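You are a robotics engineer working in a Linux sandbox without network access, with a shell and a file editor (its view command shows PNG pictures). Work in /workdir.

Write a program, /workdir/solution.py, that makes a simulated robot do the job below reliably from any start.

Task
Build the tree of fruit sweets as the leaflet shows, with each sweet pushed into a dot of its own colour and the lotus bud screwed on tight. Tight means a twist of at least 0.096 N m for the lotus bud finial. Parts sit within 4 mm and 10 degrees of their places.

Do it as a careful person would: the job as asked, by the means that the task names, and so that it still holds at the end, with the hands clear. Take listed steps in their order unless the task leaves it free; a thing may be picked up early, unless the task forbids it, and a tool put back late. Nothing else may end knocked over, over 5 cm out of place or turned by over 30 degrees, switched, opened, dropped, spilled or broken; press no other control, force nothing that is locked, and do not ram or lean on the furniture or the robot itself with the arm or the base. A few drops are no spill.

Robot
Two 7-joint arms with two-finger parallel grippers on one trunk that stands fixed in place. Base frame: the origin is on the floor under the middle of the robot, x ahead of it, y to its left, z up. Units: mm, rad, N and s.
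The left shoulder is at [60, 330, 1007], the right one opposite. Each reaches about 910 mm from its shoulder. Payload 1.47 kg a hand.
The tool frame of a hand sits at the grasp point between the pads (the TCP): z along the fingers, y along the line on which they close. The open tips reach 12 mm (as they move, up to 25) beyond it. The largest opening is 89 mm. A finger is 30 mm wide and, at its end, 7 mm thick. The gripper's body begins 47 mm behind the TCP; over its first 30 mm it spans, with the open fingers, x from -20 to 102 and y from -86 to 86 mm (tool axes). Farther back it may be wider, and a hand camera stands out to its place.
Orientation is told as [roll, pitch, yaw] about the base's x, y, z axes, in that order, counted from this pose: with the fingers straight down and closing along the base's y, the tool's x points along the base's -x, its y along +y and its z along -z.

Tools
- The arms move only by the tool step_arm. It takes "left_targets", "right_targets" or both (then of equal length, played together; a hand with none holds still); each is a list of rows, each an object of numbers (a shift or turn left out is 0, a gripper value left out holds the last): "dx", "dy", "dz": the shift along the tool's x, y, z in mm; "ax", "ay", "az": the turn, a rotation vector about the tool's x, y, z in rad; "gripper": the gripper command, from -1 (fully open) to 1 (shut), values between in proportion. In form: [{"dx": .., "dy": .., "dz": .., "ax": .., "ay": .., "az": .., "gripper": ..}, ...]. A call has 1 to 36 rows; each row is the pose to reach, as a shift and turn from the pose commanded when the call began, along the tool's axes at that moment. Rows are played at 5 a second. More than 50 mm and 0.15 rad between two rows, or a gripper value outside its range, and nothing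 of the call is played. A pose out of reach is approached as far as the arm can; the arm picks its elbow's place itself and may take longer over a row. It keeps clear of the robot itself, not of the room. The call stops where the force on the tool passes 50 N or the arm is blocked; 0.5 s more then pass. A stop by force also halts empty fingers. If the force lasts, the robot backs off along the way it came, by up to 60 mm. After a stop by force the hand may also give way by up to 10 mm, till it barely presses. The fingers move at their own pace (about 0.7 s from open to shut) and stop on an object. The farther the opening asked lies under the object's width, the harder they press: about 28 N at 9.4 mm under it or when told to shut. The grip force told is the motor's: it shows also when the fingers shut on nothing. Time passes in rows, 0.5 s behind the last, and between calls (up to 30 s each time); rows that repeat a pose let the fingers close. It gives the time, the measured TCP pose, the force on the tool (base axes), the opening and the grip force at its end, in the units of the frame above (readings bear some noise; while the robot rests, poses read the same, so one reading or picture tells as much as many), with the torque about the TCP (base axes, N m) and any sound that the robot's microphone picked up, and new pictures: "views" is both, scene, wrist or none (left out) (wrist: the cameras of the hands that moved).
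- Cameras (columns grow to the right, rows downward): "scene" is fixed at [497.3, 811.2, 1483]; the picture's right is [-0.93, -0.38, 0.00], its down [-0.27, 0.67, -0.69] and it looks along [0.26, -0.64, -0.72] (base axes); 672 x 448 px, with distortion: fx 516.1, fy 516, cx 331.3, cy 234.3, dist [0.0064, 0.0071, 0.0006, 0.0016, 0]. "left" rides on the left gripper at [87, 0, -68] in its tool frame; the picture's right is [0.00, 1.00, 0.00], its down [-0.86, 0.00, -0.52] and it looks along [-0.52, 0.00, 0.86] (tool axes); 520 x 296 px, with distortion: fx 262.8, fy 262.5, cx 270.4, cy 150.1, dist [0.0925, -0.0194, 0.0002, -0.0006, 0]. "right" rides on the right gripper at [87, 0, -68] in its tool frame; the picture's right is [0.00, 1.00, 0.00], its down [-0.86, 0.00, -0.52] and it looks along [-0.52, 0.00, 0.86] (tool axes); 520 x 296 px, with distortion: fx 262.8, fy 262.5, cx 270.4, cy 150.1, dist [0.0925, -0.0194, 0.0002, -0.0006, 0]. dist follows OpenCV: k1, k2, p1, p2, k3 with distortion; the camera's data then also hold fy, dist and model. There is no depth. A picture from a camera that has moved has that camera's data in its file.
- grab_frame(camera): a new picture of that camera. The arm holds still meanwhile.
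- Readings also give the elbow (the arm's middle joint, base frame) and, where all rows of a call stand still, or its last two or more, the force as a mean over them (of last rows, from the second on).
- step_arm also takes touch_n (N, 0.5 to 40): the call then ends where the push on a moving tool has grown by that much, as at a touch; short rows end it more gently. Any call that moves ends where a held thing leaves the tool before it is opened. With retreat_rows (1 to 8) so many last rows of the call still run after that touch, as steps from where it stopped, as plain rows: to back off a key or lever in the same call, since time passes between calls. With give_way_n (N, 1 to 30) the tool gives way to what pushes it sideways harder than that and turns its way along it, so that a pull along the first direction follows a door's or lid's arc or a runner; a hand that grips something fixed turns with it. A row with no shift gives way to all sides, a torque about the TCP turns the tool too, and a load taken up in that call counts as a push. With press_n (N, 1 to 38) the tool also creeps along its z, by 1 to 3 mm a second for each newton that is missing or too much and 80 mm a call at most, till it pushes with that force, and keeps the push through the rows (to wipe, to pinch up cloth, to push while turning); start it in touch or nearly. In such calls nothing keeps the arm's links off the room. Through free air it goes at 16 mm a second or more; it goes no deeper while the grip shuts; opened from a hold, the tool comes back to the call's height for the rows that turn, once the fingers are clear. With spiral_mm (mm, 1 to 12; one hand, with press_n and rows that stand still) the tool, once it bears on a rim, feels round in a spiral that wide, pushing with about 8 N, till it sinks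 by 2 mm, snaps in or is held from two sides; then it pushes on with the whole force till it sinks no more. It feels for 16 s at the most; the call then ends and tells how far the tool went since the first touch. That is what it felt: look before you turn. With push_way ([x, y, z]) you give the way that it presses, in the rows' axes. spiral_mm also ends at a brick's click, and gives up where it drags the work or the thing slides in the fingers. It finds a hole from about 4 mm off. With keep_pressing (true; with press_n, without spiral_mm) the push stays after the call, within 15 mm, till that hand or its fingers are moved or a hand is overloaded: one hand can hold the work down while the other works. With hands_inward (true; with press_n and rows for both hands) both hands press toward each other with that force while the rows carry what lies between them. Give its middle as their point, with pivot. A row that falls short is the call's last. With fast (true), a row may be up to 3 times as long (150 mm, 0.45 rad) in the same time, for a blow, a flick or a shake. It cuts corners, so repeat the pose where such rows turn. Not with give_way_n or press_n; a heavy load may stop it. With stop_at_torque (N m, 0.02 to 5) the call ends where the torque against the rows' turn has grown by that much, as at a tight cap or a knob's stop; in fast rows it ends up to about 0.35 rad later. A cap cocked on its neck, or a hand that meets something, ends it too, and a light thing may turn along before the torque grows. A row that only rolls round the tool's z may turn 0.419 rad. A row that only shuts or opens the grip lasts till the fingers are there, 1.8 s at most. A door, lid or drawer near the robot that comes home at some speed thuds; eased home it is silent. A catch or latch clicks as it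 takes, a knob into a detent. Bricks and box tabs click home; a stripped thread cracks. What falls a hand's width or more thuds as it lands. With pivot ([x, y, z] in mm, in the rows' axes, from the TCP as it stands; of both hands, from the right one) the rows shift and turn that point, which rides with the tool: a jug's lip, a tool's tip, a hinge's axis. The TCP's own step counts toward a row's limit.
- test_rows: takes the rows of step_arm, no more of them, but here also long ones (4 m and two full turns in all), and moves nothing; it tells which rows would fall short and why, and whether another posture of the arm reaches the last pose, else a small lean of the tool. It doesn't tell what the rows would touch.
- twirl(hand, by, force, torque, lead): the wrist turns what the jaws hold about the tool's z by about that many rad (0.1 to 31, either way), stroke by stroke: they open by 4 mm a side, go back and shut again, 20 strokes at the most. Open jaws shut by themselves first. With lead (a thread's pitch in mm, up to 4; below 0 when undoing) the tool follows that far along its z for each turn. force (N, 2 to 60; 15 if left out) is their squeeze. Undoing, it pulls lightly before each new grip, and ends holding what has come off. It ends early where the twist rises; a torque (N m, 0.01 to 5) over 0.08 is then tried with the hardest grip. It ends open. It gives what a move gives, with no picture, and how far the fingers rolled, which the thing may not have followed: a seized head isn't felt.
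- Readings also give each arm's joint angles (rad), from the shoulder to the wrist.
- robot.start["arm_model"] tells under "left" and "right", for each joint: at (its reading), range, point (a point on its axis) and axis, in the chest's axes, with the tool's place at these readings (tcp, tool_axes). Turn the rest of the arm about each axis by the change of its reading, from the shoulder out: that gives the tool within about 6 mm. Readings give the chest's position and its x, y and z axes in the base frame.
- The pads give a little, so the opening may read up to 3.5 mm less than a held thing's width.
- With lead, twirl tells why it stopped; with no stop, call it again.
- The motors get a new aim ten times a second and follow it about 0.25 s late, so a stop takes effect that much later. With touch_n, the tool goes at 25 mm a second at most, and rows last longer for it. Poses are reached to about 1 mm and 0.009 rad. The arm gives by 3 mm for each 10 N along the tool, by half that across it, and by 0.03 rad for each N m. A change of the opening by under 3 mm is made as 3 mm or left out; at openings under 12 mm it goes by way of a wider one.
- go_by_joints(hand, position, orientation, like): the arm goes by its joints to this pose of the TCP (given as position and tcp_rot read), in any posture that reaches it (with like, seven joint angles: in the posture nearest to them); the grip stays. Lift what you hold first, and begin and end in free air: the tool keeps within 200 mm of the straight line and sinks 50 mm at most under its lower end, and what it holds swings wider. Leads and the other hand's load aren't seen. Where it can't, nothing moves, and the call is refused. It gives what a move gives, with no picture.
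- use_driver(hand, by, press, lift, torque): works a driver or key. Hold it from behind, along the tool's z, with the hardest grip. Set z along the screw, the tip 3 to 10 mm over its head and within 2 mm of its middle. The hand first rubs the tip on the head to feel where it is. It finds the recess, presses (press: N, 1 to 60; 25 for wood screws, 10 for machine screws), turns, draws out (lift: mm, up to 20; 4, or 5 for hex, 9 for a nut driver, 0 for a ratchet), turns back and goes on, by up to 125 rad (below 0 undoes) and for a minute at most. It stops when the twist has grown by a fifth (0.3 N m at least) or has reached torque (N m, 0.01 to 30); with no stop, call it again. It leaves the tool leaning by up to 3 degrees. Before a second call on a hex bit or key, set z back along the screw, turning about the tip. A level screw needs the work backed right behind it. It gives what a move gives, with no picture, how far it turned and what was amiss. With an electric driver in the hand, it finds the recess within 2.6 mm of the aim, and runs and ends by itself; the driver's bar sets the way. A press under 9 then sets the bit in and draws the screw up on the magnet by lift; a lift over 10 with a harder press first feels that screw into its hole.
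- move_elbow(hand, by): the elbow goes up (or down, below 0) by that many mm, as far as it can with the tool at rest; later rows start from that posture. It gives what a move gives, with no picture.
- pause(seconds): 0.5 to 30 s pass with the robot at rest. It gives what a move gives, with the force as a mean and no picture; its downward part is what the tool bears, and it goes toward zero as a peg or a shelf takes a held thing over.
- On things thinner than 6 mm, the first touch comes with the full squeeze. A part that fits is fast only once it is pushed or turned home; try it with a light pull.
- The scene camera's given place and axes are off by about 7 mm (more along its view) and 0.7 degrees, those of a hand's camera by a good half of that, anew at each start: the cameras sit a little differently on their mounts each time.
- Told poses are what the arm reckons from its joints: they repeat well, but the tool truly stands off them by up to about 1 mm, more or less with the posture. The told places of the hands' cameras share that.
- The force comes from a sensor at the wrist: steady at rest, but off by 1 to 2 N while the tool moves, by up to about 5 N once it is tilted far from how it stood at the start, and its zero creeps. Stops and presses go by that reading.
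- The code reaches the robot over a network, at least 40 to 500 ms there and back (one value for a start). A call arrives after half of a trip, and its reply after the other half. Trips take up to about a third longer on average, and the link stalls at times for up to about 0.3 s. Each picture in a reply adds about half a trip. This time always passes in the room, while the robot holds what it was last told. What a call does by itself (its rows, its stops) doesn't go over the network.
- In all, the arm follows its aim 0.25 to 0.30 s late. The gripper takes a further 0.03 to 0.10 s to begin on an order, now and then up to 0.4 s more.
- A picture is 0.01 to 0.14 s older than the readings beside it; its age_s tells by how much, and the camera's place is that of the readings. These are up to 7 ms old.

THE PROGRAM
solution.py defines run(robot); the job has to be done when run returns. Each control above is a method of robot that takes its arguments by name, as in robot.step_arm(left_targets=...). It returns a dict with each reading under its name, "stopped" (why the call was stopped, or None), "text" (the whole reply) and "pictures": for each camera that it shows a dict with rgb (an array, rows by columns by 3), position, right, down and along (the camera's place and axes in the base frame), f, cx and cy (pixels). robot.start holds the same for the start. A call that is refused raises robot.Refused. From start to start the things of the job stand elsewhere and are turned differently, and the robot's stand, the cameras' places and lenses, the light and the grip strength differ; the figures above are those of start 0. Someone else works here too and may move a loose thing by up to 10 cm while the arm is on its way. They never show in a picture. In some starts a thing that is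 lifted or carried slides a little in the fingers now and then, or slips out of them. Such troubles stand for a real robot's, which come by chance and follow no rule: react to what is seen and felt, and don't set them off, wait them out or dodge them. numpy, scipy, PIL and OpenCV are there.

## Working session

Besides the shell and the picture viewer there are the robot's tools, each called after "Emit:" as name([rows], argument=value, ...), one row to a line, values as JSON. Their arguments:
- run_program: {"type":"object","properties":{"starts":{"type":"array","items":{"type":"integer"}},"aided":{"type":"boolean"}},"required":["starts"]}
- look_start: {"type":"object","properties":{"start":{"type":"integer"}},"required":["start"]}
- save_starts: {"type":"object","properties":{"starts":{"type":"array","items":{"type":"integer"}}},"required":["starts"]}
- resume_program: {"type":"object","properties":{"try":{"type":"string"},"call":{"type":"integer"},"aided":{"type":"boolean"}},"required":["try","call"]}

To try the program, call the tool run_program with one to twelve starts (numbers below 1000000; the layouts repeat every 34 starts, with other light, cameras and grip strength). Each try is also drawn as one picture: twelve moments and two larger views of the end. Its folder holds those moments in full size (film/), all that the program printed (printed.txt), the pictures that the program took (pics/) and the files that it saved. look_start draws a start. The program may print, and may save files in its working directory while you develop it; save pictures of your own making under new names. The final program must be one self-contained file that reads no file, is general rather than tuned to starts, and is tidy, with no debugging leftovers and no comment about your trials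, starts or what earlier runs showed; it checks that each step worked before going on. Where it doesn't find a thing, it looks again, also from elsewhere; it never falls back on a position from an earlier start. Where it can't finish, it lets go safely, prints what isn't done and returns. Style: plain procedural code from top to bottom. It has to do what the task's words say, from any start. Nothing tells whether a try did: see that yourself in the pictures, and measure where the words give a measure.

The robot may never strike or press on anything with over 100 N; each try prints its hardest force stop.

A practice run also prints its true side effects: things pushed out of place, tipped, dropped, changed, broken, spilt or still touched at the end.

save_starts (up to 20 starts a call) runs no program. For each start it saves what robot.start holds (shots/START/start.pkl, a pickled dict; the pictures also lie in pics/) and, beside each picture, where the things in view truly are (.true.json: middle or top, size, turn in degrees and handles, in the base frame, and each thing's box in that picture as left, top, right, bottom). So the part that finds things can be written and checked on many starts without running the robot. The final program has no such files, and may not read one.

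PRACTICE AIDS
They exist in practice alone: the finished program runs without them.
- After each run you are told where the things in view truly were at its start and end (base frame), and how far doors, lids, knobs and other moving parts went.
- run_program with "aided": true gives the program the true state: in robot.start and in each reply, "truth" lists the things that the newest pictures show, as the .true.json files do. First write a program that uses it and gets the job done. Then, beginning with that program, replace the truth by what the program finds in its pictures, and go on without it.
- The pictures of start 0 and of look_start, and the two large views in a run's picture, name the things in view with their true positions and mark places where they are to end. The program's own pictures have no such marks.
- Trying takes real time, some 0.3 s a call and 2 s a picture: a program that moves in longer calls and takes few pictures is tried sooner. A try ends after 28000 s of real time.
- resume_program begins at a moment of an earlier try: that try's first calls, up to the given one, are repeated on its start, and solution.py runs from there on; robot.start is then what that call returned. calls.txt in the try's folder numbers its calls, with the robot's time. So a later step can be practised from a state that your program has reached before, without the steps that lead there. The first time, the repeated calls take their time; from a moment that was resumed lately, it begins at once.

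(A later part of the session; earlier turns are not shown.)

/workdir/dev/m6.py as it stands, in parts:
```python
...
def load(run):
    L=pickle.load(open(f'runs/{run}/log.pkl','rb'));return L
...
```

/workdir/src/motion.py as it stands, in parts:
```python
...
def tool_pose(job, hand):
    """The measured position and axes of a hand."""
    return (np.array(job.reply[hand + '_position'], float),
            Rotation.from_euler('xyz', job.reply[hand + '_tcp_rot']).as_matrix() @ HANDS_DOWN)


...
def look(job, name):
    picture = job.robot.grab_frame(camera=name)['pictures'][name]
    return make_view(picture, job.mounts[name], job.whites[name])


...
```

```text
truly, at the end (base frame, mm): gold pedestal middle [762.0, 196.0, 752.0], turned -81.0 degrees; large leaf tier middle [795.0, 387.0, 756.0], turned -93.0 degrees; mango sweet middle [600.0, -73.0, 751.0], turned -93.0 degrees; chilli sweet middle [642.0, -119.0, 754.0], turned -93.0 degrees; mango sweet middle [552.0, -159.0, 751.0], turned -93.0 degrees; chilli sweet middle [596.0, -161.0, 754.0], turned -93.0 degrees; mango sweet middle [556.0, -71.0, 751.0], turned -93.0 degrees; chilli sweet middle [638.0, -206.0, 754.0], turned -93.0 degrees; medium leaf tier middle [812.0, -41.0, 757.0], turned -96.0 degrees; orange sweet middle [602.0, -29.0, 746.0], turned -93.0 degrees; mangosteen sweet middle [644.0, -75.0, 747.0], turned -93.0 degrees; orange sweet middle [594.0, -204.0, 746.0], turned -93.0 degrees; mangosteen sweet middle [554.0, -115.0, 747.0], turned -93.0 degrees; orange sweet middle [646.0, -31.0, 746.0], turned -93.0 degrees; mangosteen sweet middle [550.0, -202.0, 747.0], turned -93.0 degrees; small leaf tier middle [593.0, 328.0, 756.0], turned -106.0 degrees
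  185.7 799.5] [  0.2   4.3 157.7] F [-1.8, -1.9, 0.5] T -0.14 w 17.2 27.7  
  #61 105.1 l 4 [759.1 189.3 800.2] [  0.2   4.1 158.1] F [0.4, 0.4, -12.7] T -0.01 w 17.2 27.9  
  #62 106.2 l 2 [759.2 188.2 800.8] [ -0.1   4.2 158. ] F [0.3, 0.1, -12.9] T -0.01 w 17.2 28.1  
  #63 108.4 l 1 [760.1 188.  800.3] [ -0.1   4.4 158. ] F [0.3, 0.1, 0.2] T 0.0 w 38.0 0.0  
  #64 110.0 l 4 [759.5 187.5 862.3] [ -0.1   4.4 158. ] F [0.1, 0.3, -0.1] T -0.01 w 38.0 0.0  
  #65 111.2 l 2 [759.2 189.6 855.2] [  0.1   9.2 158. ] F [0.4, 0.3, -0.2] T -0.02 w 38.0 0.0  
> see_pedestal left real 263
> see_closely left pedestal real 263
  #66 look left
  = True [760.7 190.4 720. ] 8.1 err [ 1.7 -0.6] 0.1 foot 720.0
  = True [760.7 190.4 720. ] 9.0 err [ 1.7 -0.6] 1.0 foot 720.0
  #67 113.0 l 3 [761.2 190.1 833.3] [ -0.4   9.2 159. ] F [0.3, 0.2, 0.0] T 0.0 w 38.0 0.0  
  #68 115.4 l 8 [761.4 190.  800.7] [  0.1   9.3 159.1] F [0.0, 0.1, -0.2] T -0.01 w 38.0 0.0 touch 
  #69 116.8 l 1 [760.9 188.2 800.9] [  0.2   9.2 158.8] F [-1.0, -2.2, 0.1] T -0.12 w 17.2 27.9  
  #70 118.4 l 4 [760.2 192.1 801. ] [  0.3   8.6 159. ] F [0.4, 0.1, -12.6] T -0.02 w 17.2 27.7  
  #71 119.5 l 2 [760.7 190.8 802.1] [ -0.2   9.1 158.8] F [0.0, 0.1, -12.8] T 0.0 w 17.2 27.9  
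  #72 122.2 l 1 [762.4 190.5 801.6] [ -0.3   9.5 158.8] F [0.2, -0.1, 0.1] T 0.0 w 38.0 0.0  
  #73 123.7 l 4 [760.8 190.8 863.2] [ -0.2   9.3 158.8] F [0.4, 0.1, 0.0] T -0.01 w 38.0 0.1  
  #74 125.0 l 2 [760.6 191.8 855.2] [ -0.2   8.8 158.8] F [0.4, 0.1, 0.0] T -0.01 w 38.0 0.1  
> see_pedestal left real 296
> see_closely left pedestal real 296
  #75 look left
  = True [762.  193.5 720. ] 9.0 err [1.  0.5] -0.0 foot 720.0
  = True [762.  193.5 720. ] 9.0 err [1.  0.5] 0.0 foot 720.0
  #76 126.9 l 3 [762.3 193.1 833. ] [  0.3   9.  159.4] F [0.2, 0.2, -0.2] T 0.0 w 38.0 0.1  
  #77 129.3 l 8 [762.7 192.8 800.3] [ -0.2   9.2 158.8] F [0.4, 0.1, -0.2] T -0.01 w 38.0 0.1 touch 
  #78 130.7 l 1 [761.8 190.7 800.7] [  0.    9.1 158.7] F [-1.0, -2.1, -0.1] T 0.12 w 17.2 27.7  
  #79 132.4 l 4 [761.5 194.7 801.3] [  0.1   8.8 159.3] F [0.5, -0.1, -12.8] T -0.01 w 17.2 27.6  
  #80 133.5 l 2 [761.8 193.5 802.6] [  0.1   8.9 159.2] F [0.3, 0.1, -13.0] T -0.02 w 17.2 27.7  
  #81 135.3 l 1 [761.6 193.3 803.3] [  0.1   8.8 159.1] F [0.0, 0.0, -0.3] T -0.01 w 38.0 0.1  
  #82 136.9 l 4 [762.3 193.5 863.3] [  0.1   9.3 159.1] F [0.1, 0.3, -0.1] T -0.01 w 38.0 0.0  
Not done: the pedestal does not get to its place
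real 322.33898663520813

start 8: the program ran to its end; ended at 390 s after 250 calls; force stops 0; side effects: none; picture: runs/011_start8/film.png
truly, at the start (base frame, mm): gold pedestal middle [703.0, 128.0, 752.0], turned -61.0 degrees; large leaf tier middle [783.0, 409.0, 756.0], turned -89.0 degrees; mango sweet middle [612.0, -75.0, 751.0], turned -82.0 degrees; chilli sweet middle [662.0, -112.0, 754.0], turned -82.0 degrees; mango sweet middle [581.0, -168.0, 751.0], turned -82.0 degrees; chilli sweet middle [625.0, -162.0, 754.0], turned -82.0 degrees; mango sweet middle [569.0, -81.0, 751.0], turned -82.0 degrees; chilli sweet middle [675.0, -199.0, 754.0], turned -82.0 degrees; medium leaf tier middle [813.0, -111.0, 757.0], turned -88.0 degrees; orange sweet middle [606.0, -31.0, 746.0], turned -82.0 degrees; mangosteen sweet middle [656.0, -68.0, 747.0], turned -82.0 degrees; orange sweet middle [631.0, -205.0, 746.0], turned -82.0 degrees; mangosteen sweet middle [575.0, -124.0, 747.0], turned -82.0 degrees; orange sweet middle [649.0, -25.0, 746.0], turned -82.0 degrees; mangosteen sweet middle [588.0, -212.0, 747.0], turned -82.0 degrees; small leaf tier middle [600.0, 304.0, 756.0], turned -76.0 degrees
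truly, at the end (base frame, mm): large leaf tier middle [585.0, 138.0, 808.0], turned -78.0 degrees; mango sweet middle [560.0, 60.0, 797.0], turned -53.0 degrees; chilli sweet middle [641.0, 77.0, 799.0], turned -64.0 degrees; mango sweet middle [666.0, 155.0, 796.0], turned -58.0 degrees; medium leaf tier middle [585.0, 138.0, 868.0], turned -76.0 degrees; orange sweet middle [623.0, 174.0, 851.0], turned -42.0 degrees; mangosteen sweet middle [572.0, 189.0, 852.0], turned -88.0 degrees; orange sweet middle [535.0, 152.0, 852.0], turned -73.0 degrees; mangosteen sweet middle [636.0, 123.0, 852.0], turned -65.0 degrees; orange sweet middle [599.0, 87.0, 851.0], turned -100.0 degrees; mangosteen sweet middle [588.0, -211.0, 747.0], turned -82.0 degrees; small leaf tier middle [600.0, 304.0, 756.0], turned -76.0 degrees; rose apple sweet middle [668.0, -155.0, 749.0], turned -82.0 degrees; rose apple sweet middle [562.0, -37.0, 749.0], turned -82.0 degrees; rose apple sweet middle [619.0, -118.0, 749.0], turned -82.0 degrees; lotus bud finial middle [563.0, 478.0, 744.0], turned -99.0 degrees
.0, 0.2, -0.4] T 0.0 w 22.4 28.0  
  #232 371.9 r 17 [535.5 152.7 944.7] [   0.3    4.4 -160.4] F [-0.4, 0.2, -0.5] T 0.0 w 22.4 28.7  
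> see_closely right medium tier real 986
  #233 look right [orange sweet [535.0, 153.0, 921.0] yaw -75.0 tilt 0 foot 902.0]
  = True [585.8 137.5 832. ] 14.5 err [ 0.8 -0.5] 0.5 foot 832.0
> settle real 987
  #234 373.7 r 5 [536.  152.  892.7] [  -0.1    4.6 -160.4] F [0.0, 0.1, -0.1] T 0.0 w 22.4 27.6  
  #235 376.3 r 10 [535.3 153.  873.7] [  -0.2    4.5 -160.4] F [-1.3, 1.1, 2.1] T 0.01 w 22.4 27.7 touch 
  = True right tilt 5
  #236 377.3 r 1 [536.5 151.5 873.1] [  -0.1    4.5 -160.4] F [0.2, 0.1, 1.0] T 0.0 w 35.2 0.5  
  #237 378.7 r 4 [535.6 152.8 932.7] [   0.2    4.5 -160.3] F [0.0, 0.1, -0.4] T 0.0 w 34.8 0.1  
  #238 look right
> plant_sweet ('medium tier', 3) real 1021
  #239 382.7 r 16 [ 588.6 -211.9  829.1] [  -0.1   -0.1 -167.2] F [-0.2, 0.3, -0.5] T 0.0 w 34.8 0.0  
> see_closely right block real 1027
  #240 look right
> search block real 1028
  = [ 555.  -121.   720.     0.8]
  = False [ 555. -121.  720.] 47.6 err [ 2.2 -1.9]
  #241 384.2 r 2 [ 590.7 -213.2  829. ] [  -0.1   -0.1 -167.7] F [-0.1, 0.2, -0.4] T -0.01 w 34.8 0.0  
> see_closely right block real 1031
  #242 look right
> search block real 1032
  = [ 555.  -121.   720.     0.8]
  = False [ 555. -121.  720.] 47.6 err [ 2.2 -1.9]
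  #243 385.8 r 2 [ 590.6 -213.1  829.1] [  -0.1   -0.1 -167.6] F [-0.1, 0.2, -0.2] T 0.0 w 34.8 0.0  
> see_closely right block real 1035
  #244 look right
> search block real 1036
  = [ 555.  -121.   720.     0.8]
  = False [ 555. -121.  720.] 47.6 err [ 2.2 -1.9]
  #245 387.3 r 2 [ 590.7 -213.2  829.1] [  -0.1   -0.1 -167.6] F [-0.2, 0.1, -0.3] T 0.0 w 34.8 0.0  
> see_closely right block real 1039
  #246 look right
> search block real 1040
  = [ 555.  -121.   720.     0.8]
  = False [ 555. -121.  720.] 47.6 err [ 2.2 -1.9]
  #247 388.8 r 2 [ 589.7 -212.9  828.9] [   0.1    0.4 -167.1] F [0.0, 0.0, -0.4] T 0.0 w 34.8 0.0  
> see_closely right block real 1042
  #248 look right
> search block real 1044
  = [ 555.  -124.   720.     0.8]
  = False [ 555. -124.  720.] 47.6 err [ 2.2 -4.9]
  #249 390.4 r 2 [ 590.7 -215.3  829. ] [   0.1   -0.2 -167.9] F [0.1, 0.1, -0.4] T 0.0 w 34.8 0.0  
> see_closely right block real 1046
  #250 look right
> search block real 1047
  = [ 555.  -121.   720.     0.8]
  = False [ 555. -121.  720.] 47.6 err [ 2.2 -1.9]
Not done: the block cannot be made out from close by
real 1047.7499055862427

start 9: the program ran to its end; ended at 138 s after 85 calls; force stops 0; side effects: none; picture: runs/011_start9/film.png
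truly, at the start (base frame, mm): gold pedestal middle [753.0, 191.0, 752.0], turned -109.0 degrees; large leaf tier middle [768.0, 446.0, 756.0], turned -89.0 degrees; mango sweet middle [605.0, -36.0, 751.0], turned -95.0 degrees; chilli sweet middle [645.0, -83.0, 754.0], turned -95.0 degrees; mango sweet middle [554.0, -120.0, 751.0], turned -95.0 degrees; chilli sweet middle [598.0, -124.0, 754.0], turned -95.0 degrees; mango sweet middle [561.0, -32.0, 751.0], turned -95.0 degrees; chilli sweet middle [638.0, -171.0, 754.0], turned -95.0 degrees; medium leaf tier middle [779.0, -7.0, 757.0], turned -104.0 degrees; orange sweet middle [608.0, 8.0, 746.0], turned -95.0 degrees; mangosteen sweet middle [649.0, -39.0, 747.0], turned -95.0 degrees; orange sweet middle [595.0, -167.0, 746.0], turned -95.0 degrees; mangosteen sweet middle [558.0, -76.0, 747.0], turned -95.0 degrees; orange sweet middle [652.0, 5.0, 746.0], turned -95.0 degrees; mangosteen sweet middle [551.0, -164.0, 747.0], turned -95.0 degrees; small leaf tier middle [597.0, 248.0, 756.0], turned -96.0 degrees
truly, at the end (base frame, mm): gold pedestal middle [756.0, 166.0, 752.0], turned -113.0 degrees; large leaf tier middle [768.0, 446.0, 756.0], turned -89.0 degrees; chilli sweet middle [645.0, -83.0, 754.0], turned -95.0 degrees; mango sweet middle [554.0, -120.0, 751.0], turned -95.0 degrees; chilli sweet middle [598.0, -124.0, 754.0], turned -95.0 degrees; chilli sweet middle [638.0, -171.0, 754.0], turned -95.0 degrees; medium leaf tier middle [779.0, -7.0, 757.0], turned -104.0 degrees; orange sweet middle [608.0, 8.0, 746.0], turned -95.0 degrees; mangosteen sweet middle [649.0, -39.0, 747.0], turned -95.0 degrees; orange sweet middle [595.0, -167.0, 746.0], turned -95.0 degrees; mangosteen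 sweet middle [558.0, -76.0, 747.0], turned -95.0 degrees; orange sweet middle [652.0, 5.0, 746.0], turned -95.0 degrees; mangosteen sweet middle [551.0, -164.0, 747.0], turned -95.0 degrees; small leaf tier middle [616.0, 352.0, 756.0], turned -85.0 degrees; rose apple sweet middle [565.0, 11.0, 749.0], turned -95.0 degrees; lotus bud finial middle [592.0, 456.0, 744.0], turned -80.0 degrees
3 27.4  
  #64 107.6 l 4 [756.  176.4 801.1] [  -0.3    4.3 -172. ] F [0.2, -0.4, -12.5] T 0.01 w 17.3 27.7  
  #65 108.7 l 2 [756.7 176.3 800.7] [   0.1    4.3 -171.9] F [0.1, 0.2, -12.4] T 0.0 w 17.3 27.8  
  #66 111.2 l 1 [757.9 176.2 799.7] [   0.2    4.6 -171.9] F [-0.3, -0.3, 0.0] T 0.0 w 38.1 0.0  
  #67 112.7 l 4 [757.1 176.6 861.3] [   0.2    4.6 -171.9] F [-0.3, -0.5, 0.3] T 0.0 w 38.1 0.1  
  #68 113.9 l 2 [756.3 176.2 855.1] [  -0.3    8.9 -172. ] F [0.0, 0.0, -0.1] T 0.0 w 38.1 0.1  
> see_pedestal left real 254
> see_closely left pedestal real 254
  #69 look left
  = True [757.5 172.3 720. ] -22.0 err [ 0.5 -0.7] 0.0 foot 720.0
  = True [757.5 172.3 720. ] -22.0 err [ 0.5 -0.7] 0.0 foot 720.0
  #70 115.7 l 3 [758.1 171.9 833.7] [  -0.3    8.9 -172. ] F [-0.3, -0.4, 0.1] T 0.01 w 38.1 0.1  
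  #71 118.0 l 8 [757.7 172.3 800.6] [   0.1    9.3 -171.9] F [-0.2, -0.3, 0.2] T 0.0 w 38.1 0.1 touch 
  #72 119.4 l 1 [757.7 176.2 800.4] [  -0.1    9.2 -171.7] F [-2.0, 3.5, 0.3] T 0.01 w 17.3 26.9  
  #73 120.9 l 4 [756.  172.4 800.5] [  -0.1    8.8 -172. ] F [-0.1, -0.2, -13.1] T 0.0 w 17.3 27.8  
  #74 122.0 l 2 [757.5 173.2 802.1] [   0.     9.1 -171.9] F [0.0, 0.0, -12.6] T 0.0 w 17.3 28.0  
  #75 124.5 l 1 [758.3 173.  800.9] [   0.     9.2 -171.9] F [-0.1, -0.5, 0.5] T 0.01 w 38.1 0.0  
  #76 126.0 l 4 [757.3 172.8 863.5] [   0.     9.1 -171.9] F [0.1, -0.7, 0.4] T 0.02 w 38.1 0.1  
  #77 127.2 l 2 [756.1 172.6 855.5] [   0.     9.2 -172.4] F [0.1, -0.3, 0.5] T 0.01 w 38.1 0.2  
> see_pedestal left real 288
> see_closely left pedestal real 288
  #78 look left
  = True [757.5 169.  720. ] -22.0 err [ 0.5 -1. ] 0.0 foot 720.0
  = True [757.5 169.  720. ] -23.0 err [ 0.5 -1. ] -1.0 foot 720.0
  #79 129.0 l 3 [758.3 168.8 833.3] [   0.     9.2 -172.9] F [-0.3, -0.7, 0.1] T 0.03 w 38.1 0.1  
  #80 131.3 l 8 [758.6 168.5 800.5] [   0.1    9.3 -172.9] F [0.2, -0.5, 0.0] T 0.01 w 38.1 0.1 touch 
  #81 132.6 l 1 [758.2 173.1 800.1] [  -0.2    9.2 -172.5] F [-2.0, 4.3, 1.0] T 0.13 w 17.3 27.7  
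  #82 134.2 l 4 [756.1 171.1 800.2] [  -0.2    8.9 -172.7] F [-0.1, 0.9, -10.3] T 0.04 w 17.3 28.1  
  #83 135.3 l 2 [757.3 169.  803.4] [  -0.1    9.1 -172.9] F [0.1, -0.1, -12.7] T 0.0 w 17.3 27.7  
  #84 136.8 l 1 [757.2 168.8 803.9] [   0.     9.2 -172.8] F [-0.2, -0.3, -0.4] T 0.01 w 38.1 0.0  
  #85 138.3 l 4 [757.3 169.4 865. ] [   0.5    9.2 -173.3] F [0.3, -0.6, 0.5] T 0.01 w 38.1 0.1  
Not done: the pedestal does not get to its place
real 312.77119398117065

start 10: the program ran to its end; ended at 50 s after 33 calls; force stops 0; side effects: none; picture: runs/011_start10/film.png
truly, at the start (base frame, mm): gold pedestal middle [714.0, 170.0, 752.0], turned -55.0 degrees; large leaf tier middle [791.0, 440.0, 756.0], turned -90.0 degrees; mango sweet middle [616.0, -103.0, 751.0], turned -92.0 degrees; chilli sweet middle [658.0, -148.0, 754.0], turned -92.0 degrees; mango sweet middle [569.0, -189.0, 751.0], turned -92.0 degrees; chilli sweet middle [613.0, -191.0, 754.0], turned -92.0 degrees; mango sweet middle [572.0, -101.0, 751.0], turned -92.0 degrees; chilli sweet middle [655.0, -236.0, 754.0], turned -92.0 degrees; medium leaf tier middle [835.0, -34.0, 757.0], turned -67.0 degrees; orange sweet middle [617.0, -59.0, 746.0], turned -92.0 degrees; mangosteen sweet middle [660.0, -104.0, 747.0], turned -92.0 degrees; orange sweet middle [611.0, -235.0, 746.0], turned -92.0 degrees; mangosteen sweet middle [570.0, -145.0, 747.0], turned -92.0 degrees; orange sweet middle [661.0, -60.0, 746.0], turned -92.0 degrees; mangosteen sweet middle [567.0, -233.0, 747.0], turned -92.0 degrees; small leaf tier middle [591.0, 344.0, 756.0], turned -96.0 degrees
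truly, at the end (base frame, mm): gold pedestal middle [715.0, 172.0, 752.0], turned -55.0 degrees; large leaf tier middle [791.0, 440.0, 756.0], turned -90.0 degrees; mango sweet middle [616.0, -103.0, 751.0], turned -92.0 degrees; chilli sweet middle [658.0, -148.0, 754.0], turned -92.0 degrees; mango sweet middle [569.0, -189.0, 751.0], turned -92.0 degrees; chilli sweet middle [613.0, -191.0, 754.0], turned -92.0 degrees; mango sweet middle [572.0, -101.0, 751.0], turned -92.0 degrees; chilli sweet middle [655.0, -236.0, 754.0], turned -92.0 degrees; medium leaf tier middle [835.0, -34.0, 757.0], turned -67.0 degrees; orange sweet middle [617.0, -59.0, 746.0], turned -92.0 degrees; mangosteen sweet middle [660.0, -104.0, 747.0], turned -92.0 degrees; orange sweet middle [611.0, -235.0, 746.0], turned -92.0 degrees; mangosteen sweet middle [570.0, -145.0, 747.0], turned -92.0 degrees; orange sweet middle [661.0, -60.0, 746.0], turned -92.0 degrees; mangosteen sweet middle [567.0, -233.0, 747.0], turned -92.0 degrees; small leaf tier middle [591.0, 344.0, 756.0], turned -96.0 degrees
37.8 l 2 [714.5 169.8 799.6] [   0.1   -0.2 -174.8] F [0.2, 0.2, -12.9] T -0.01 w 17.3 27.7  
  #20 40.0 l 1 [715.8 169.4 799.2] [   0.1    0.1 -174.8] F [0.3, 0.0, 0.2] T 0.0 w 38.1 0.1  
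  #21 41.5 l 4 [714.9 169.5 860.8] [  -0.1   -0.3 -174.9] F [0.3, 0.1, 0.1] T 0.0 w 38.1 0.0  
  #22 42.5 l 2 [714.8 170.5 852.4] [  -0.3    0.1 -174.8] F [0.1, 0.1, 0.1] T -0.01 w 38.1 0.0  
> see_pedestal left real 100
> see_closely left pedestal real 100
  #23 look left
> search pedestal real 101
  = [726.  188.  720.    0.6]
  = False [726. 188. 720.] 35.2 err [11. 16.] 0.2 foot 720.0
  = False [726. 188. 720.] 35.2 err [11. 16.] 0.2 foot 720.0
  #24 44.0 l 2 [725.7 188.6 852.7] [   0.1    0.2 -174.8] F [0.1, 0.2, -0.1] T 0.0 w 38.1 0.1  
> see_pedestal left real 104
> see_closely left pedestal real 104
  #25 look left
> search pedestal real 105
  = [729.  182.  720.    0.6]
  = False [729. 182. 720.] 35.2 err [14. 10.] 0.2 foot 720.0
  = False [729. 182. 720.] 35.2 err [14. 10.] 0.2 foot 720.0
  #26 45.4 l 2 [728.6 181.4 853.4] [   0.1    0.3 -174.8] F [0.1, 0.1, -0.1] T 0.0 w 38.1 0.1  
> see_pedestal left real 108
> see_closely left pedestal real 108
  #27 look left
> search pedestal real 109
  = [729.  182.  720.    0.6]
  = False [729. 182. 720.] 35.2 err [14. 10.] 0.2 foot 720.0
  = False [729. 182. 720.] 35.2 err [14. 10.] 0.2 foot 720.0
  #28 46.8 l 2 [729.4 182.2 853.4] [   0.3   -0.2 -174.8] F [0.2, 0.2, -0.1] T 0.0 w 38.1 0.0  
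> see_pedestal left real 112
> see_closely left pedestal real 112
  #29 look left
> search pedestal real 113
  = [726.  176.  720.    0.6]
  = False [726. 176. 720.] 35.2 err [11.  4.] 0.2 foot 720.0
  = False [726. 176. 720.] 35.2 err [11.  4.] 0.2 foot 720.0
  #30 48.2 l 2 [726.3 176.2 853.9] [  -0.2   -0.3 -174.8] F [0.3, 0.2, 0.2] T 0.0 w 38.1 0.0  
> see_pedestal left real 116
> see_closely left pedestal real 116
  #31 look left
> search pedestal real 118
  = [732.  188.  720.    0.6]
  = False [732. 188. 720.] 35.2 err [17. 16.] 0.2 foot 720.0
  = False [732. 188. 720.] 35.2 err [17. 16.] 0.2 foot 720.0
  #32 49.6 l 2 [732.3 187.7 854.2] [   0.     0.3 -174.7] F [0.2, 0.2, 0.0] T -0.01 w 38.1 0.1  
> see_pedestal left real 120
> see_closely left pedestal real 120
  #33 look left
> search pedestal real 121
  = [729.  182.  720.    0.6]
  = False [729. 182. 720.] 35.2 err [14. 10.] 0.2 foot 720.0
  = False [729. 182. 720.] 35.2 err [14. 10.] 0.2 foot 720.0
Not done: the pedestal does not get to its place
real 121.55729651451111

start 11: the program ran to its end; ended at 656 s after 360 calls; force stops 0; side effects: none; picture: runs/011_start11/film.png
truly, at the start (base frame, mm): gold pedestal middle [702.0, 170.0, 752.0], turned -110.0 degrees; large leaf tier middle [795.0, 401.0, 756.0], turned -82.0 degrees; mango sweet middle [607.0, -79.0, 751.0], turned -82.0 degrees; chilli sweet middle [656.0, -116.0, 754.0], turned -82.0 degrees; mango sweet middle [576.0, -172.0, 751.0], turned -82.0 degrees; chilli sweet middle [619.0, -166.0, 754.0], turned -82.0 degrees; mango sweet middle [563.0, -85.0, 751.0], turned -82.0 degrees; chilli sweet middle [669.0, -203.0, 754.0], turned -82.0 degrees; medium leaf tier middle [824.0, -100.0, 757.0],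 turned -91.0 degrees; orange sweet middle [601.0, -35.0, 746.0], turned -82.0 degrees; mangosteen sweet middle [650.0, -73.0, 747.0], turned -82.0 degrees; orange sweet middle [625.0, -210.0, 746.0], turned -82.0 degrees; mangosteen sweet middle [569.0, -129.0, 747.0], turned -82.0 degrees; orange sweet middle [644.0, -29.0, 746.0], turned -82.0 degrees; mangosteen sweet middle [582.0, -216.0, 747.0], turned -82.0 degrees; small leaf tier middle [593.0, 360.0, 756.0], turned -90.0 degrees
truly, at the end (base frame, mm): gold pedestal middle [593.0, 134.0, 752.0], turned -140.0 degrees; large leaf tier middle [593.0, 134.0, 808.0], turned -142.0 degrees; mango sweet middle [644.0, 69.0, 796.0], turned -69.0 degrees; chilli sweet middle [674.0, 146.0, 799.0], turned -45.0 degrees; mango sweet middle [512.0, 123.0, 797.0], turned -45.0 degrees; chilli sweet middle [542.0, 199.0, 800.0], turned -50.0 degrees; mango sweet middle [623.0, 210.0, 797.0], turned -22.0 degrees; chilli sweet middle [563.0, 58.0, 799.0], turned -56.0 degrees; medium leaf tier middle [593.0, 135.0, 868.0], turned -20.0 degrees; orange sweet middle [583.0, 186.0, 851.0], turned -90.0 degrees; mangosteen sweet middle [543.0, 153.0, 852.0], turned -62.0 degrees; orange sweet middle [552.0, 101.0, 851.0], turned -53.0 degrees; mangosteen sweet middle [633.0, 168.0, 852.0], turned -33.0 degrees; orange sweet middle [642.0, 117.0, 851.0], turned -49.0 degrees; mangosteen sweet middle [602.0, 83.0, 852.0], turned -32.0 degrees; small leaf tier middle [593.0, 135.0, 928.0], turned -140.0 degrees
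  #333 596.6 l 7 [ 529.6  500.2 1046.7] [  0.1  -0.1 108.7] F [-0.3, -0.1, 0.2] T 0.01 w 88.9 0.1  
  #334 599.3 l 0 [ 530.1  499.8 1046.8] [  -0.2   -0.1 -159.9] F [-0.4, -0.2, 0.0] T 0.0 w 88.9 0.1  
  #335 602.2 r 11 [ 640.3 -108.7 1021.6] [  -0.1   28.6 -159.3] F [3.0, 1.3, 1.2] T -0.03 w 88.4 0.0  
  #336 look right
  = [ 612.  -121.   720.     0.2]
  = False [ 612. -121.  720.] 9.7 err None
  #337 607.0 r 11 [ 530.1 -500.8 1046.8] [  -0.1    0.3 -159.1] F [0.0, 0.0, -0.2] T -0.01 w 88.4 0.0  
  #338 608.7 r 0 [ 530.  -500.5 1047.5] [ -0.1   0.2 160.3] F [0.1, -0.1, 0.1] T -0.01 w 88.4 0.1  
  #339 613.3 l 19 [552.2 -41.6 830.6] [ -0.1   0.1 142.8] F [-0.6, -0.2, 0.0] T 0.0 w 32.8 0.0  
> see_closely left block real 1636
  #340 look left
> search block real 1637
  #341 617.5 l 14 [ 634.8  304.4 1020.4] [ -0.1  28.6 177.3] F [0.0, -0.8, -0.1] T 0.05 w 88.4 0.1  
  #342 look left
  #343 620.8 l 11 [ 708.3  333.1 1020. ] [  0.2   0.2 108.6] F [0.0, -0.3, 0.0] T 0.0 w 88.4 0.0  
  #344 look left
  #345 623.4 l 7 [ 529.7  500.2 1046.4] [ -0.1   0.4 108.6] F [0.0, -0.5, -0.4] T 0.0 w 88.4 0.0  
  #346 626.0 l 0 [ 530.   499.9 1047.3] [   0.     0.1 -160.2] F [-0.4, -0.3, 0.2] T 0.0 w 88.4 0.1  
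  #347 629.0 r 11 [ 642.  -109.4 1018.7] [  -0.1   28.6 -159.3] F [3.2, 1.8, 1.1] T -0.06 w 88.4 0.0  
  #348 look right
  = [ 612.  -121.   720.     0.2]
  = False [ 612. -121.  720.] 9.7 err None
  #349 633.9 r 11 [ 528.7 -500.5 1047.1] [  -0.2    0.  -159.6] F [0.1, 0.0, -0.4] T -0.01 w 88.4 0.1  
  #350 635.6 r 0 [ 529.6 -500.1 1047.1] [ -0.2  -0.1 160.1] F [0.0, 0.2, -0.3] T -0.01 w 88.4 0.0  
  #351 640.2 l 19 [553.7 -41.2 828.9] [  0.1   0.  143.1] F [0.0, -0.4, 0.3] T -0.01 w 32.5 0.1  
> see_closely left block real 1710
  #352 look left
> search block real 1712
  #353 644.4 l 14 [ 635.   303.9 1020.3] [ -0.1  28.6 177.5] F [0.2, -0.7, 0.0] T 0.04 w 88.9 0.0  
  #354 look left
  #355 647.9 l 12 [ 709.4  332.9 1019.6] [  0.2   0.2 108.7] F [0.0, -0.2, 0.0] T 0.0 w 88.9 0.0  
  #356 look left
  #357 650.4 l 7 [ 530.   500.1 1046.7] [ -0.2   0.  108.6] F [0.0, -0.8, -0.2] T 0.0 w 88.9 0.1  
  #358 653.1 l 0 [ 529.8  500.  1047.5] [  -0.1   -0.1 -159.9] F [-0.6, -0.3, -0.1] T 0.0 w 88.9 0.1  
  #359 656.0 r 11 [ 640.7 -109.9 1018.7] [   0.3   28.7 -159. ] F [3.0, 1.7, 0.9] T -0.05 w 88.4 0.1  
  #360 look right
  = [ 612.  -121.   720.     0.2]
  = False [ 612. -121.  720.] 9.7 err None
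Not done: the block cannot be made out from close by
real 1755.1356670856476
```

```bash
cd /workdir && cat > dev/tr.py <<'EOF'
# in-hand pose of held things over time, and jumps of things not held
import pickle,sys,numpy as np
sys.path[:0]=['src']
from job import *
np.set_printoptions(suppress=True,precision=1,linewidth=220)
for run in sys.argv[1:]:
    L=pickle.load(open(f'runs/{run}/log.pkl','rb')); print('==',run)
    last={}; cur=None; reply=L[0][2]
    for i,(n,kw,r,st) in enumerate(L):
        if 'left_position' in r: reply=r
        if 'heard' in r['text'] or 'left the tool' in r['text']: print('  ',i,[l for l in r['text'].split('\n') if 'heard' in l or 'left the' in l])
        T=r.get('truth') or []
        if n not in('grab_frame','start'): continue
        hold=st and st['holding']
        for t in T:
            c=np.array(t['centre'])
            if hold:
                p,ax=tool_pose(SimpleNamespace(reply=reply),hold.hand)
                rel=(c-p)@ax
                if np.linalg.norm(rel)<34 and abs(rel[1])<9:
                    key=(hold.pick,hold.put,t['name'])
                    yaw=t['yaw']-np.degrees(np.arctan2(ax[0,1],-ax[1,1]))
                    if cur and cur[0]==key:
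                        d=rel-cur[1]
                        if np.linalg.norm(d)>1.8 or abs(t['tilt']-cur[2])>2 or abs((yaw-cur[3]+180)%360-180)>3: print('   slide',i,t['name'],cur[1],rel,cur[2],t['tilt'],round((yaw-cur[3]+180)%360-180))
                    cur=(key,rel,t['tilt'],yaw); last.pop(t['name'],None); continue
            if 'sweet' in t['name']: continue
            if t['name'] in last and np.linalg.norm(c-last[t['name']])>4: print('   moved',i,t['name'],last[t['name']],c,t['yaw'])
            last[t['name']]=c
EOF
python dev/tr.py 010_start{1,9,14} 011_start{6,8,11} 2>&1 | cut -c1-170; grep -h "NOT IN\|DROPPED\|= False [lr]" runs/011_start*/printed.txt
```

```text
== 010_start1
   moved 23 gold pedestal [747. 145. 752.] [590. 118. 752.] -142.0
== 010_start9
   moved 19 small leaf tier [597. 248. 756.] [616. 352. 756.] -85.0
   moved 33 gold pedestal [753. 191. 752.] [576. 181. 752.] -136.0
   slide 123 chilli sweet [-0.9  0.2 14.7] [-0.2 -1.6 15.2] 0 1 0
== 010_start14
   moved 23 gold pedestal [709. 133. 752.] [576. 179. 752.] -77.0
   69 ['heard: thud', 'stopped in row 13 (left hand): the held thing left the tool; the commanded pose is now the measured one']
== 011_start6
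   moved 67 gold pedestal [751. 178. 752.] [584. 107. 752.] -84.0
== 011_start8
   moved 33 gold pedestal [704. 131. 752.] [585. 138. 752.] -81.0
== 011_start11
   moved 12 large leaf tier [795. 401. 756.] [869. 464. 757.] -80.0
   moved 53 gold pedestal [702. 158. 752.] [593. 134. 752.] -140.0
   slide 64 large leaf tier [-10.3  -2.4   8.1] [-9.  -0.1  7.4] 0 0 0
```

```bash
cd /workdir && cat > dev/lp.py <<'EOF'
# usage: lp.py out scale cols run:i,j,k ...
import pickle,sys,numpy as np,cv2
out,scale,cols=sys.argv[1],float(sys.argv[2]),int(sys.argv[3]); ims=[]
for a in sys.argv[4:]:
    run,idx=a.split(':'); L=pickle.load(open(f'/workdir/runs/{run}/log.pkl','rb'))
    for i in map(int,idx.split(',')):
        for c,p in L[i][2]['pictures'].items():
            im=cv2.resize(p['rgb'][...,::-1],None,fx=scale*520/p['rgb'].shape[1],fy=scale*296/p['rgb'].shape[0],interpolation=cv2.INTER_CUBIC).copy()
            cv2.putText(im,f'{run} {i} {c}',(3,12),0,0.42,(0,255,255),1); ims.append(im)
while len(ims)%cols: ims.append(ims[0]*0)
cv2.imwrite(out,np.vstack([np.hstack(ims[k:k+cols]) for k in range(0,len(ims),cols)]))
EOF
python dev/lp.py v/a.png 1.4 2 010_start14:70,56 011_start10:23 011_start8:240,233 011_start6:328
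```

```text
(no output)
```

View /workdir/v/a.png

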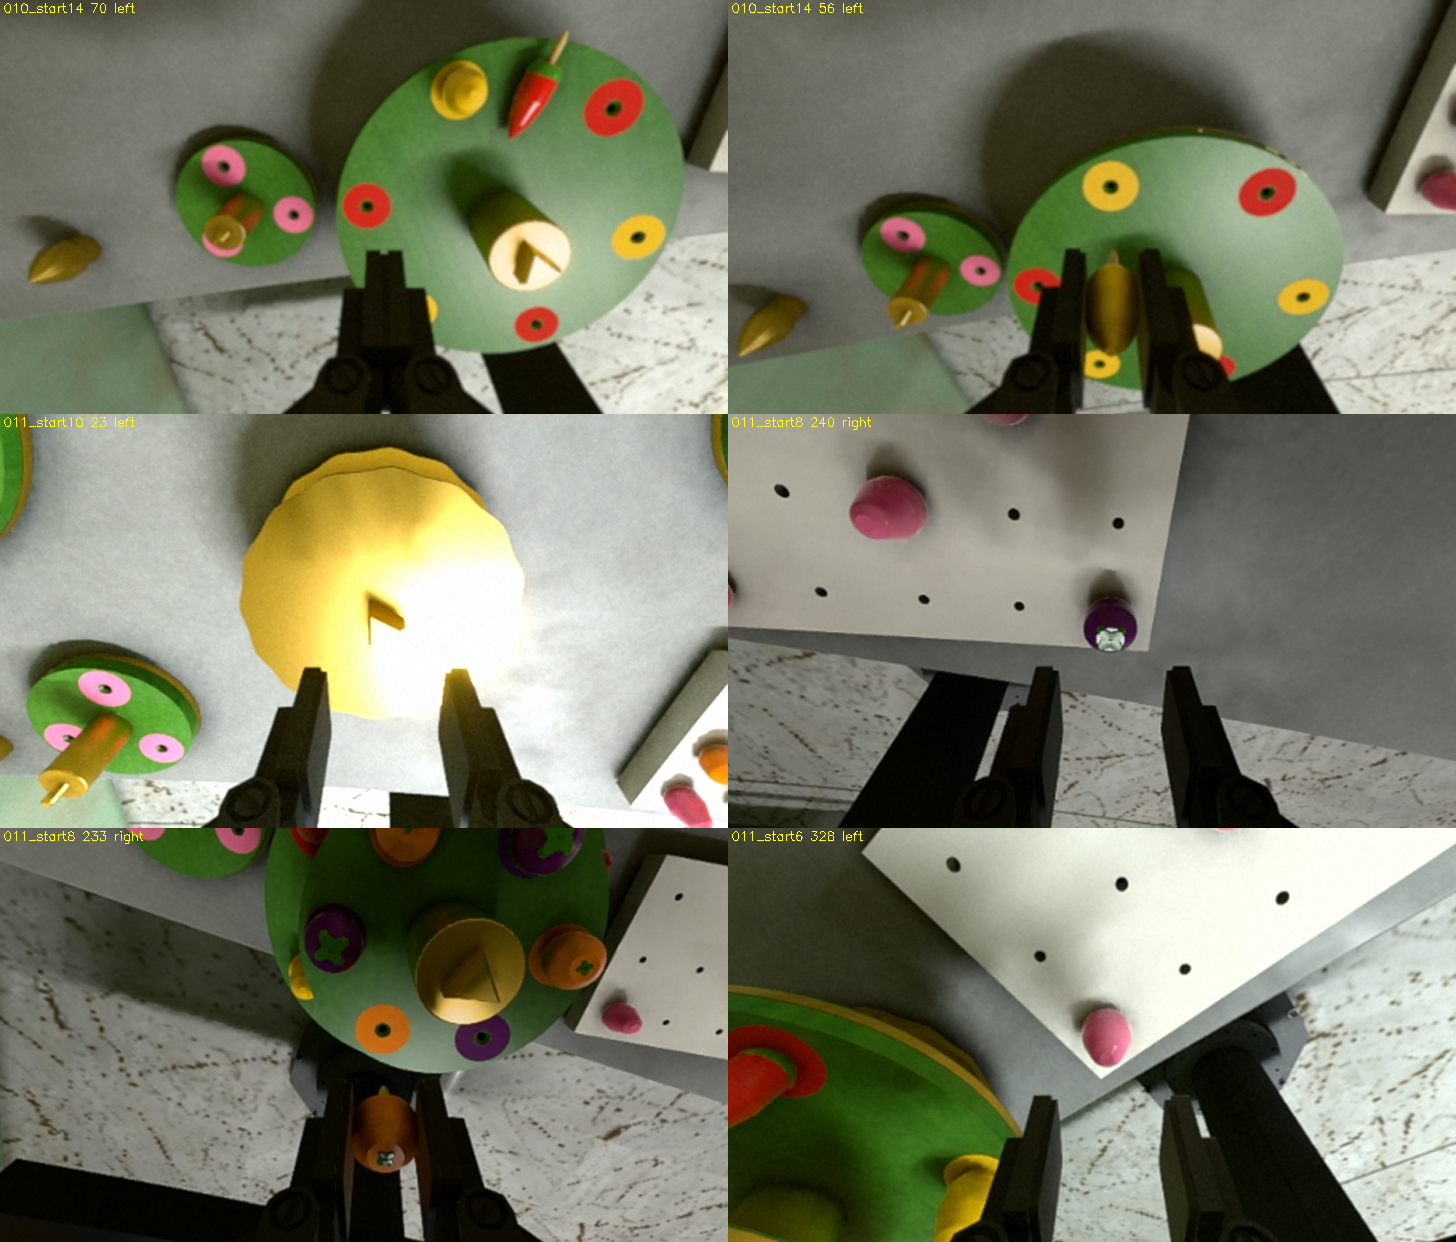

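```bash
cd /workdir && python - <<'EOF'
import pickle,numpy as np
L=pickle.load(open('runs/010_start14/log.pkl','rb'))
for i in range(63,72):
    n,kw,r,st=L[i]
    print(i,n,r.get('left_position'),[(t['name'],t['centre'],t['tilt']) for t in r.get('truth',[]) if 'chilli' in t['name']])
print(L[69][2]['text'])
print([ (k,type(v).__name__) for k,v in L[70][2].items()])
print(L[70][2]['truth'][:3])
L=pickle.load(open('runs/011_start6/log.pkl','rb'))
print(L[1][2]['text'])
EOF
sed -n '60,400p' runs/011_start6/printed.txt | grep -v "look\|> see\|> settle" | sed 's/the force on the tool changed.*/TOUCH/' | grep -A1 "touch\|= " | grep "= \|TOUCH" | cut -c1-170 | head -70
```

```text
63 grab_frame None [('chilli sweet', [659.0, -100.0, 754.0], 0), ('chilli sweet', [607.0, -134.0, 754.0], 0), ('chilli sweet', [642.0, -186.0, 754.0], 0)]
64 step_arm [608.9, -134.6, 809.5] [('chilli sweet', [659.0, -100.0, 754.0], 0), ('chilli sweet', [607.0, -134.0, 754.0], 0), ('chilli sweet', [642.0, -186.0, 754.0], 0)]
65 step_arm [609.1, -134.4, 771.1] [('chilli sweet', [659.0, -100.0, 754.0], 0), ('chilli sweet', [607.0, -134.0, 754.0], 0), ('chilli sweet', [642.0, -186.0, 754.0], 0)]
66 step_arm [609.1, -134.5, 771.5] [('chilli sweet', [659.0, -100.0, 754.0], 0), ('chilli sweet', [608.0, -133.0, 755.0], 2), ('chilli sweet', [642.0, -186.0, 754.0], 0)]
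67 grab_frame None [('chilli sweet', [659.0, -100.0, 754.0], 0), ('chilli sweet', [608.0, -133.0, 755.0], 2), ('chilli sweet', [642.0, -186.0, 754.0], 0)]
68 step_arm [609.2, -134.5, 791.3] [('chilli sweet', [659.0, -100.0, 754.0], 0), ('chilli sweet', [608.0, -133.0, 774.0], 2), ('chilli sweet', [642.0, -186.0, 754.0], 0)]
69 step_arm [599.6, 247.6, 905.6] [('chilli sweet', [659.0, -100.0, 754.0], 0), ('chilli sweet', [650.0, 164.0, 796.0], 96), ('chilli sweet', [642.0, -186.0, 754.0], 0)]
70 grab_frame None [('chilli sweet', [659.0, -100.0, 754.0], 0), ('chilli sweet', [652.0, 163.0, 796.0], 91), ('chilli sweet', [642.0, -186.0, 754.0], 0)]
71 grab_frame None [('chilli sweet', [652.0, 163.0, 796.0], 91)]
time: 136.6
left_position: [599.6, 247.6, 905.6]
left_tcp_rot: [0.0, 0.164, 2.997]
left_force: [0.2, -0.5, -0.6]
left_ft_torque: [0.04, 0.01, 0.0]
left_gripper_width: 0.0
left_grasp_force: 22.6
left_joint angles: [0.658, 0.237, -0.534, 2.016, 0.175, 0.763, -0.115]
left_elbow: [166.1, 282.1, 1281.1]
right_position: [430.7, -449.3, 1016.5]
right_tcp_rot: [-0.002, -0.002, 2.718]
right_force: [0.5, -0.1, -0.2]
right_ft_torque: [0.02, 0.07, 0.01]
right_gripper_width: 88.8
right_grasp_force: 0.0
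right_joint angles: [1.969, 0.417, -2.407, 2.19, 0.29, 1.281, -0.143]
right_elbow: [59.9, -239.9, 1291.0]
left joints allow a turn about the tool's z of: [2.967, -3.665]
chest position: [0.2, -0.1, 1007.1]
chest axes: [[1.0, 0.0001, 0.0], [-0.0001, 1.0, 0.0001], [0.0, -0.0001, 1.0]]
heard: thud
stopped in row 13 (left hand): the held thing left the tool; the commanded pose is now the measured one
[('stopped', 'NoneType'), ('text', 'str'), ('taken', 'str'), ('truth', 'list'), ('pictures', 'dict')]
[{'name': 'gold pedestal', 'centre': [576.0, 179.0, 752.0], 'size': [134.0, 134.0, 65.0], 'yaw': -77.0, 'tilt': 0, 'foot_top_z': [720.0, 785.0]}, {'name': 'large leaf tier', 'centre': [576.0, 179.0, 808.0], 'size': [200.0, 200.0, 73.0], 'yaw': -75.0, 'tilt': 0, 'foot_top_z': [772.0, 845.0]}, {'name': 'mango sweet', 'centre': [625.0, -48.0, 751.0], 'size': [22.0, 22.0, 47.0], 'yaw': -102.0, 'tilt': 0, 'foot_top_z': [728.0, 775.0]}]
time: 3.9
left_position: [529.9, 500.8, 1047.3]
left_tcp_rot: [0.002, 0.001, -2.794]
left_force: [0.4, -0.3, -0.1]
left_ft_torque: [0.04, 0.07, 0.0]
left_gripper_width: 88.8
left_grasp_force: 0.1
left_joint angles: [-0.311, 0.068, -0.04, 1.73, 0.003, 1.342, -0.003]
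left_elbow: [128.0, 354.1, 1296.1]
right_position: [530.5, -257.6, 996.1]
right_tcp_rot: [0.0, 0.0, -0.002]
right_force: [0.1, -0.2, 0.2]
right_ft_torque: [0.04, 0.02, 0.01]
right_gripper_width: 88.8
right_grasp_force: 0.0
right_joint angles: [-1.319, 0.368, 1.639, 1.937, -0.387, 1.253, -2.69]
right_elbow: [136.0, -415.9, 1282.0]
chest position: [-0.0, 0.0, 1007.1]
chest axes: [[1.0, 0.0, 0.0], [0.0, 1.0, 0.0], [0.0, 0.0, 1.0]]
  = True [750.4 172.2 720. ] 5.1 err [ 1.4 -0.8] 0.1 foot 720.0
  = True [750.4 172.2 720. ] 5.0 err [ 1.4 -0.8] 0.0 foot 720.0
  = True [751.2 174.5 720. ] 4.9 err [ 1.2 -0.5] -0.1 foot 720.0
  = True [751.2 174.5 720. ] 6.0 err [ 1.2 -0.5] 1.0 foot 720.0
  = True [752.5 177.  720. ] 6.1 err [ 1.5 -1. ] 0.1 foot 720.0
  = True [752.5 177.  720. ] 7.0 err [ 1.5 -1. ] 1.0 foot 720.0
  = True [585.4 106.3 720. ] 6.6 err [ 1.4 -0.7] 0.6 foot 720.0
  = True [585.4 106.3 720. ] 7.0 err [ 1.4 -0.7] 1.0 foot 720.0
  = True [794.9 402.6 720. ] -11.0 err [ 0.9 -0.4] -0.0 foot 720.0
  = True left tilt 14
  = True [585.4 106.2 772. ] 6.7 err [0.4 0.2] -0.3 foot 772.0
  = False [ 607.  -125.8  720. ] 3.0 err [-0.5  1.1]
  = True [ 608.5 -127.1  720. ] 2.8 err [ 0.9 -0.3]
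  = True [585.3 106.6 772. ] 6.7 err [0.3 0.6] -0.3 foot 772.0
  = True left tilt 14
  = True [ 608.1 -127.   720. ] 2.8 err [ 0.5 -0.2]
  = True [585.6 106.6 772. ] 6.4 err [0.6 0.6] -0.6 foot 772.0
  = True left tilt 0
  = True [ 608.  -127.2  720. ] 2.8 err [ 0.4 -0.4]
  = True [585.1 106.2 772. ] 6.4 err [0.1 0.2] -0.6 foot 772.0
  = True left tilt 0
  = True [ 606.5 -126.   720. ] 3.0 err [-1.2  0.9]
  = True [583.5 107.6 772. ] 5.8 err [-1.5  0.6] -0.2 foot 772.0
  = True right tilt 0
  = True [ 606.7 -125.8  720. ] 3.1 err [-1.   0.9]
  = True [583.8 107.5 772. ] 6.5 err [-1.2  0.5] -0.5 foot 772.0
  #165 264.7 r 10 [502.2  98.6 813.9] [   0.1    0.  -135.8] F [0.1, -0.7, 0.9] T 0.0 w 14.8 28.1 touch stopped in row 10 (right hand): TOUCH
  = True right tilt 0
  = True [ 606.4 -126.   720. ] 3.3 err [-1.3  0.6]
  = True [584.  107.8 772. ] 6.3 err [-1.   0.8] 0.3 foot 772.0
  = True right tilt 0
  = True [ 784.6 -109.5  720. ] -9.2 err [-0.4  1.5] -0.2 foot 720.0
  = True right tilt 18
  = True [584.  108.4 832. ] 6.8 err [-1.   0.4] -0.2 foot 832.0
  = True [ 607.9 -127.   720. ] 3.1 err [ 0.2 -0.3]
  = True [585.8 107.7 832. ] 6.7 err [ 0.8 -0.3] -0.3 foot 832.0
  = True left tilt 0
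  = True [ 607.7 -127.7  720. ] 2.4 err [-0.1 -1.1]
  = True [584.9 107.  832. ] 3.8 err [-0.1 -0. ] -0.2 foot 832.0
  = True left tilt 0
  = True [ 608.1 -127.1  720. ] 3.4 err [ 0.5 -0.4]
  = True [586.  106.5 832. ] 3.7 err [ 1.  -0.5] -0.3 foot 832.0
  = True left tilt 9
  = True [ 607.8 -126.8  720. ] 2.8 err [-0.1  0.2]
  = True [585.2 106.3 832. ] 4.3 err [ 0.2 -0.7] 0.3 foot 832.0
  = True left tilt 0
  = True [ 606.6 -125.9  720. ] 3.0 err [-1.2  1.1]
```

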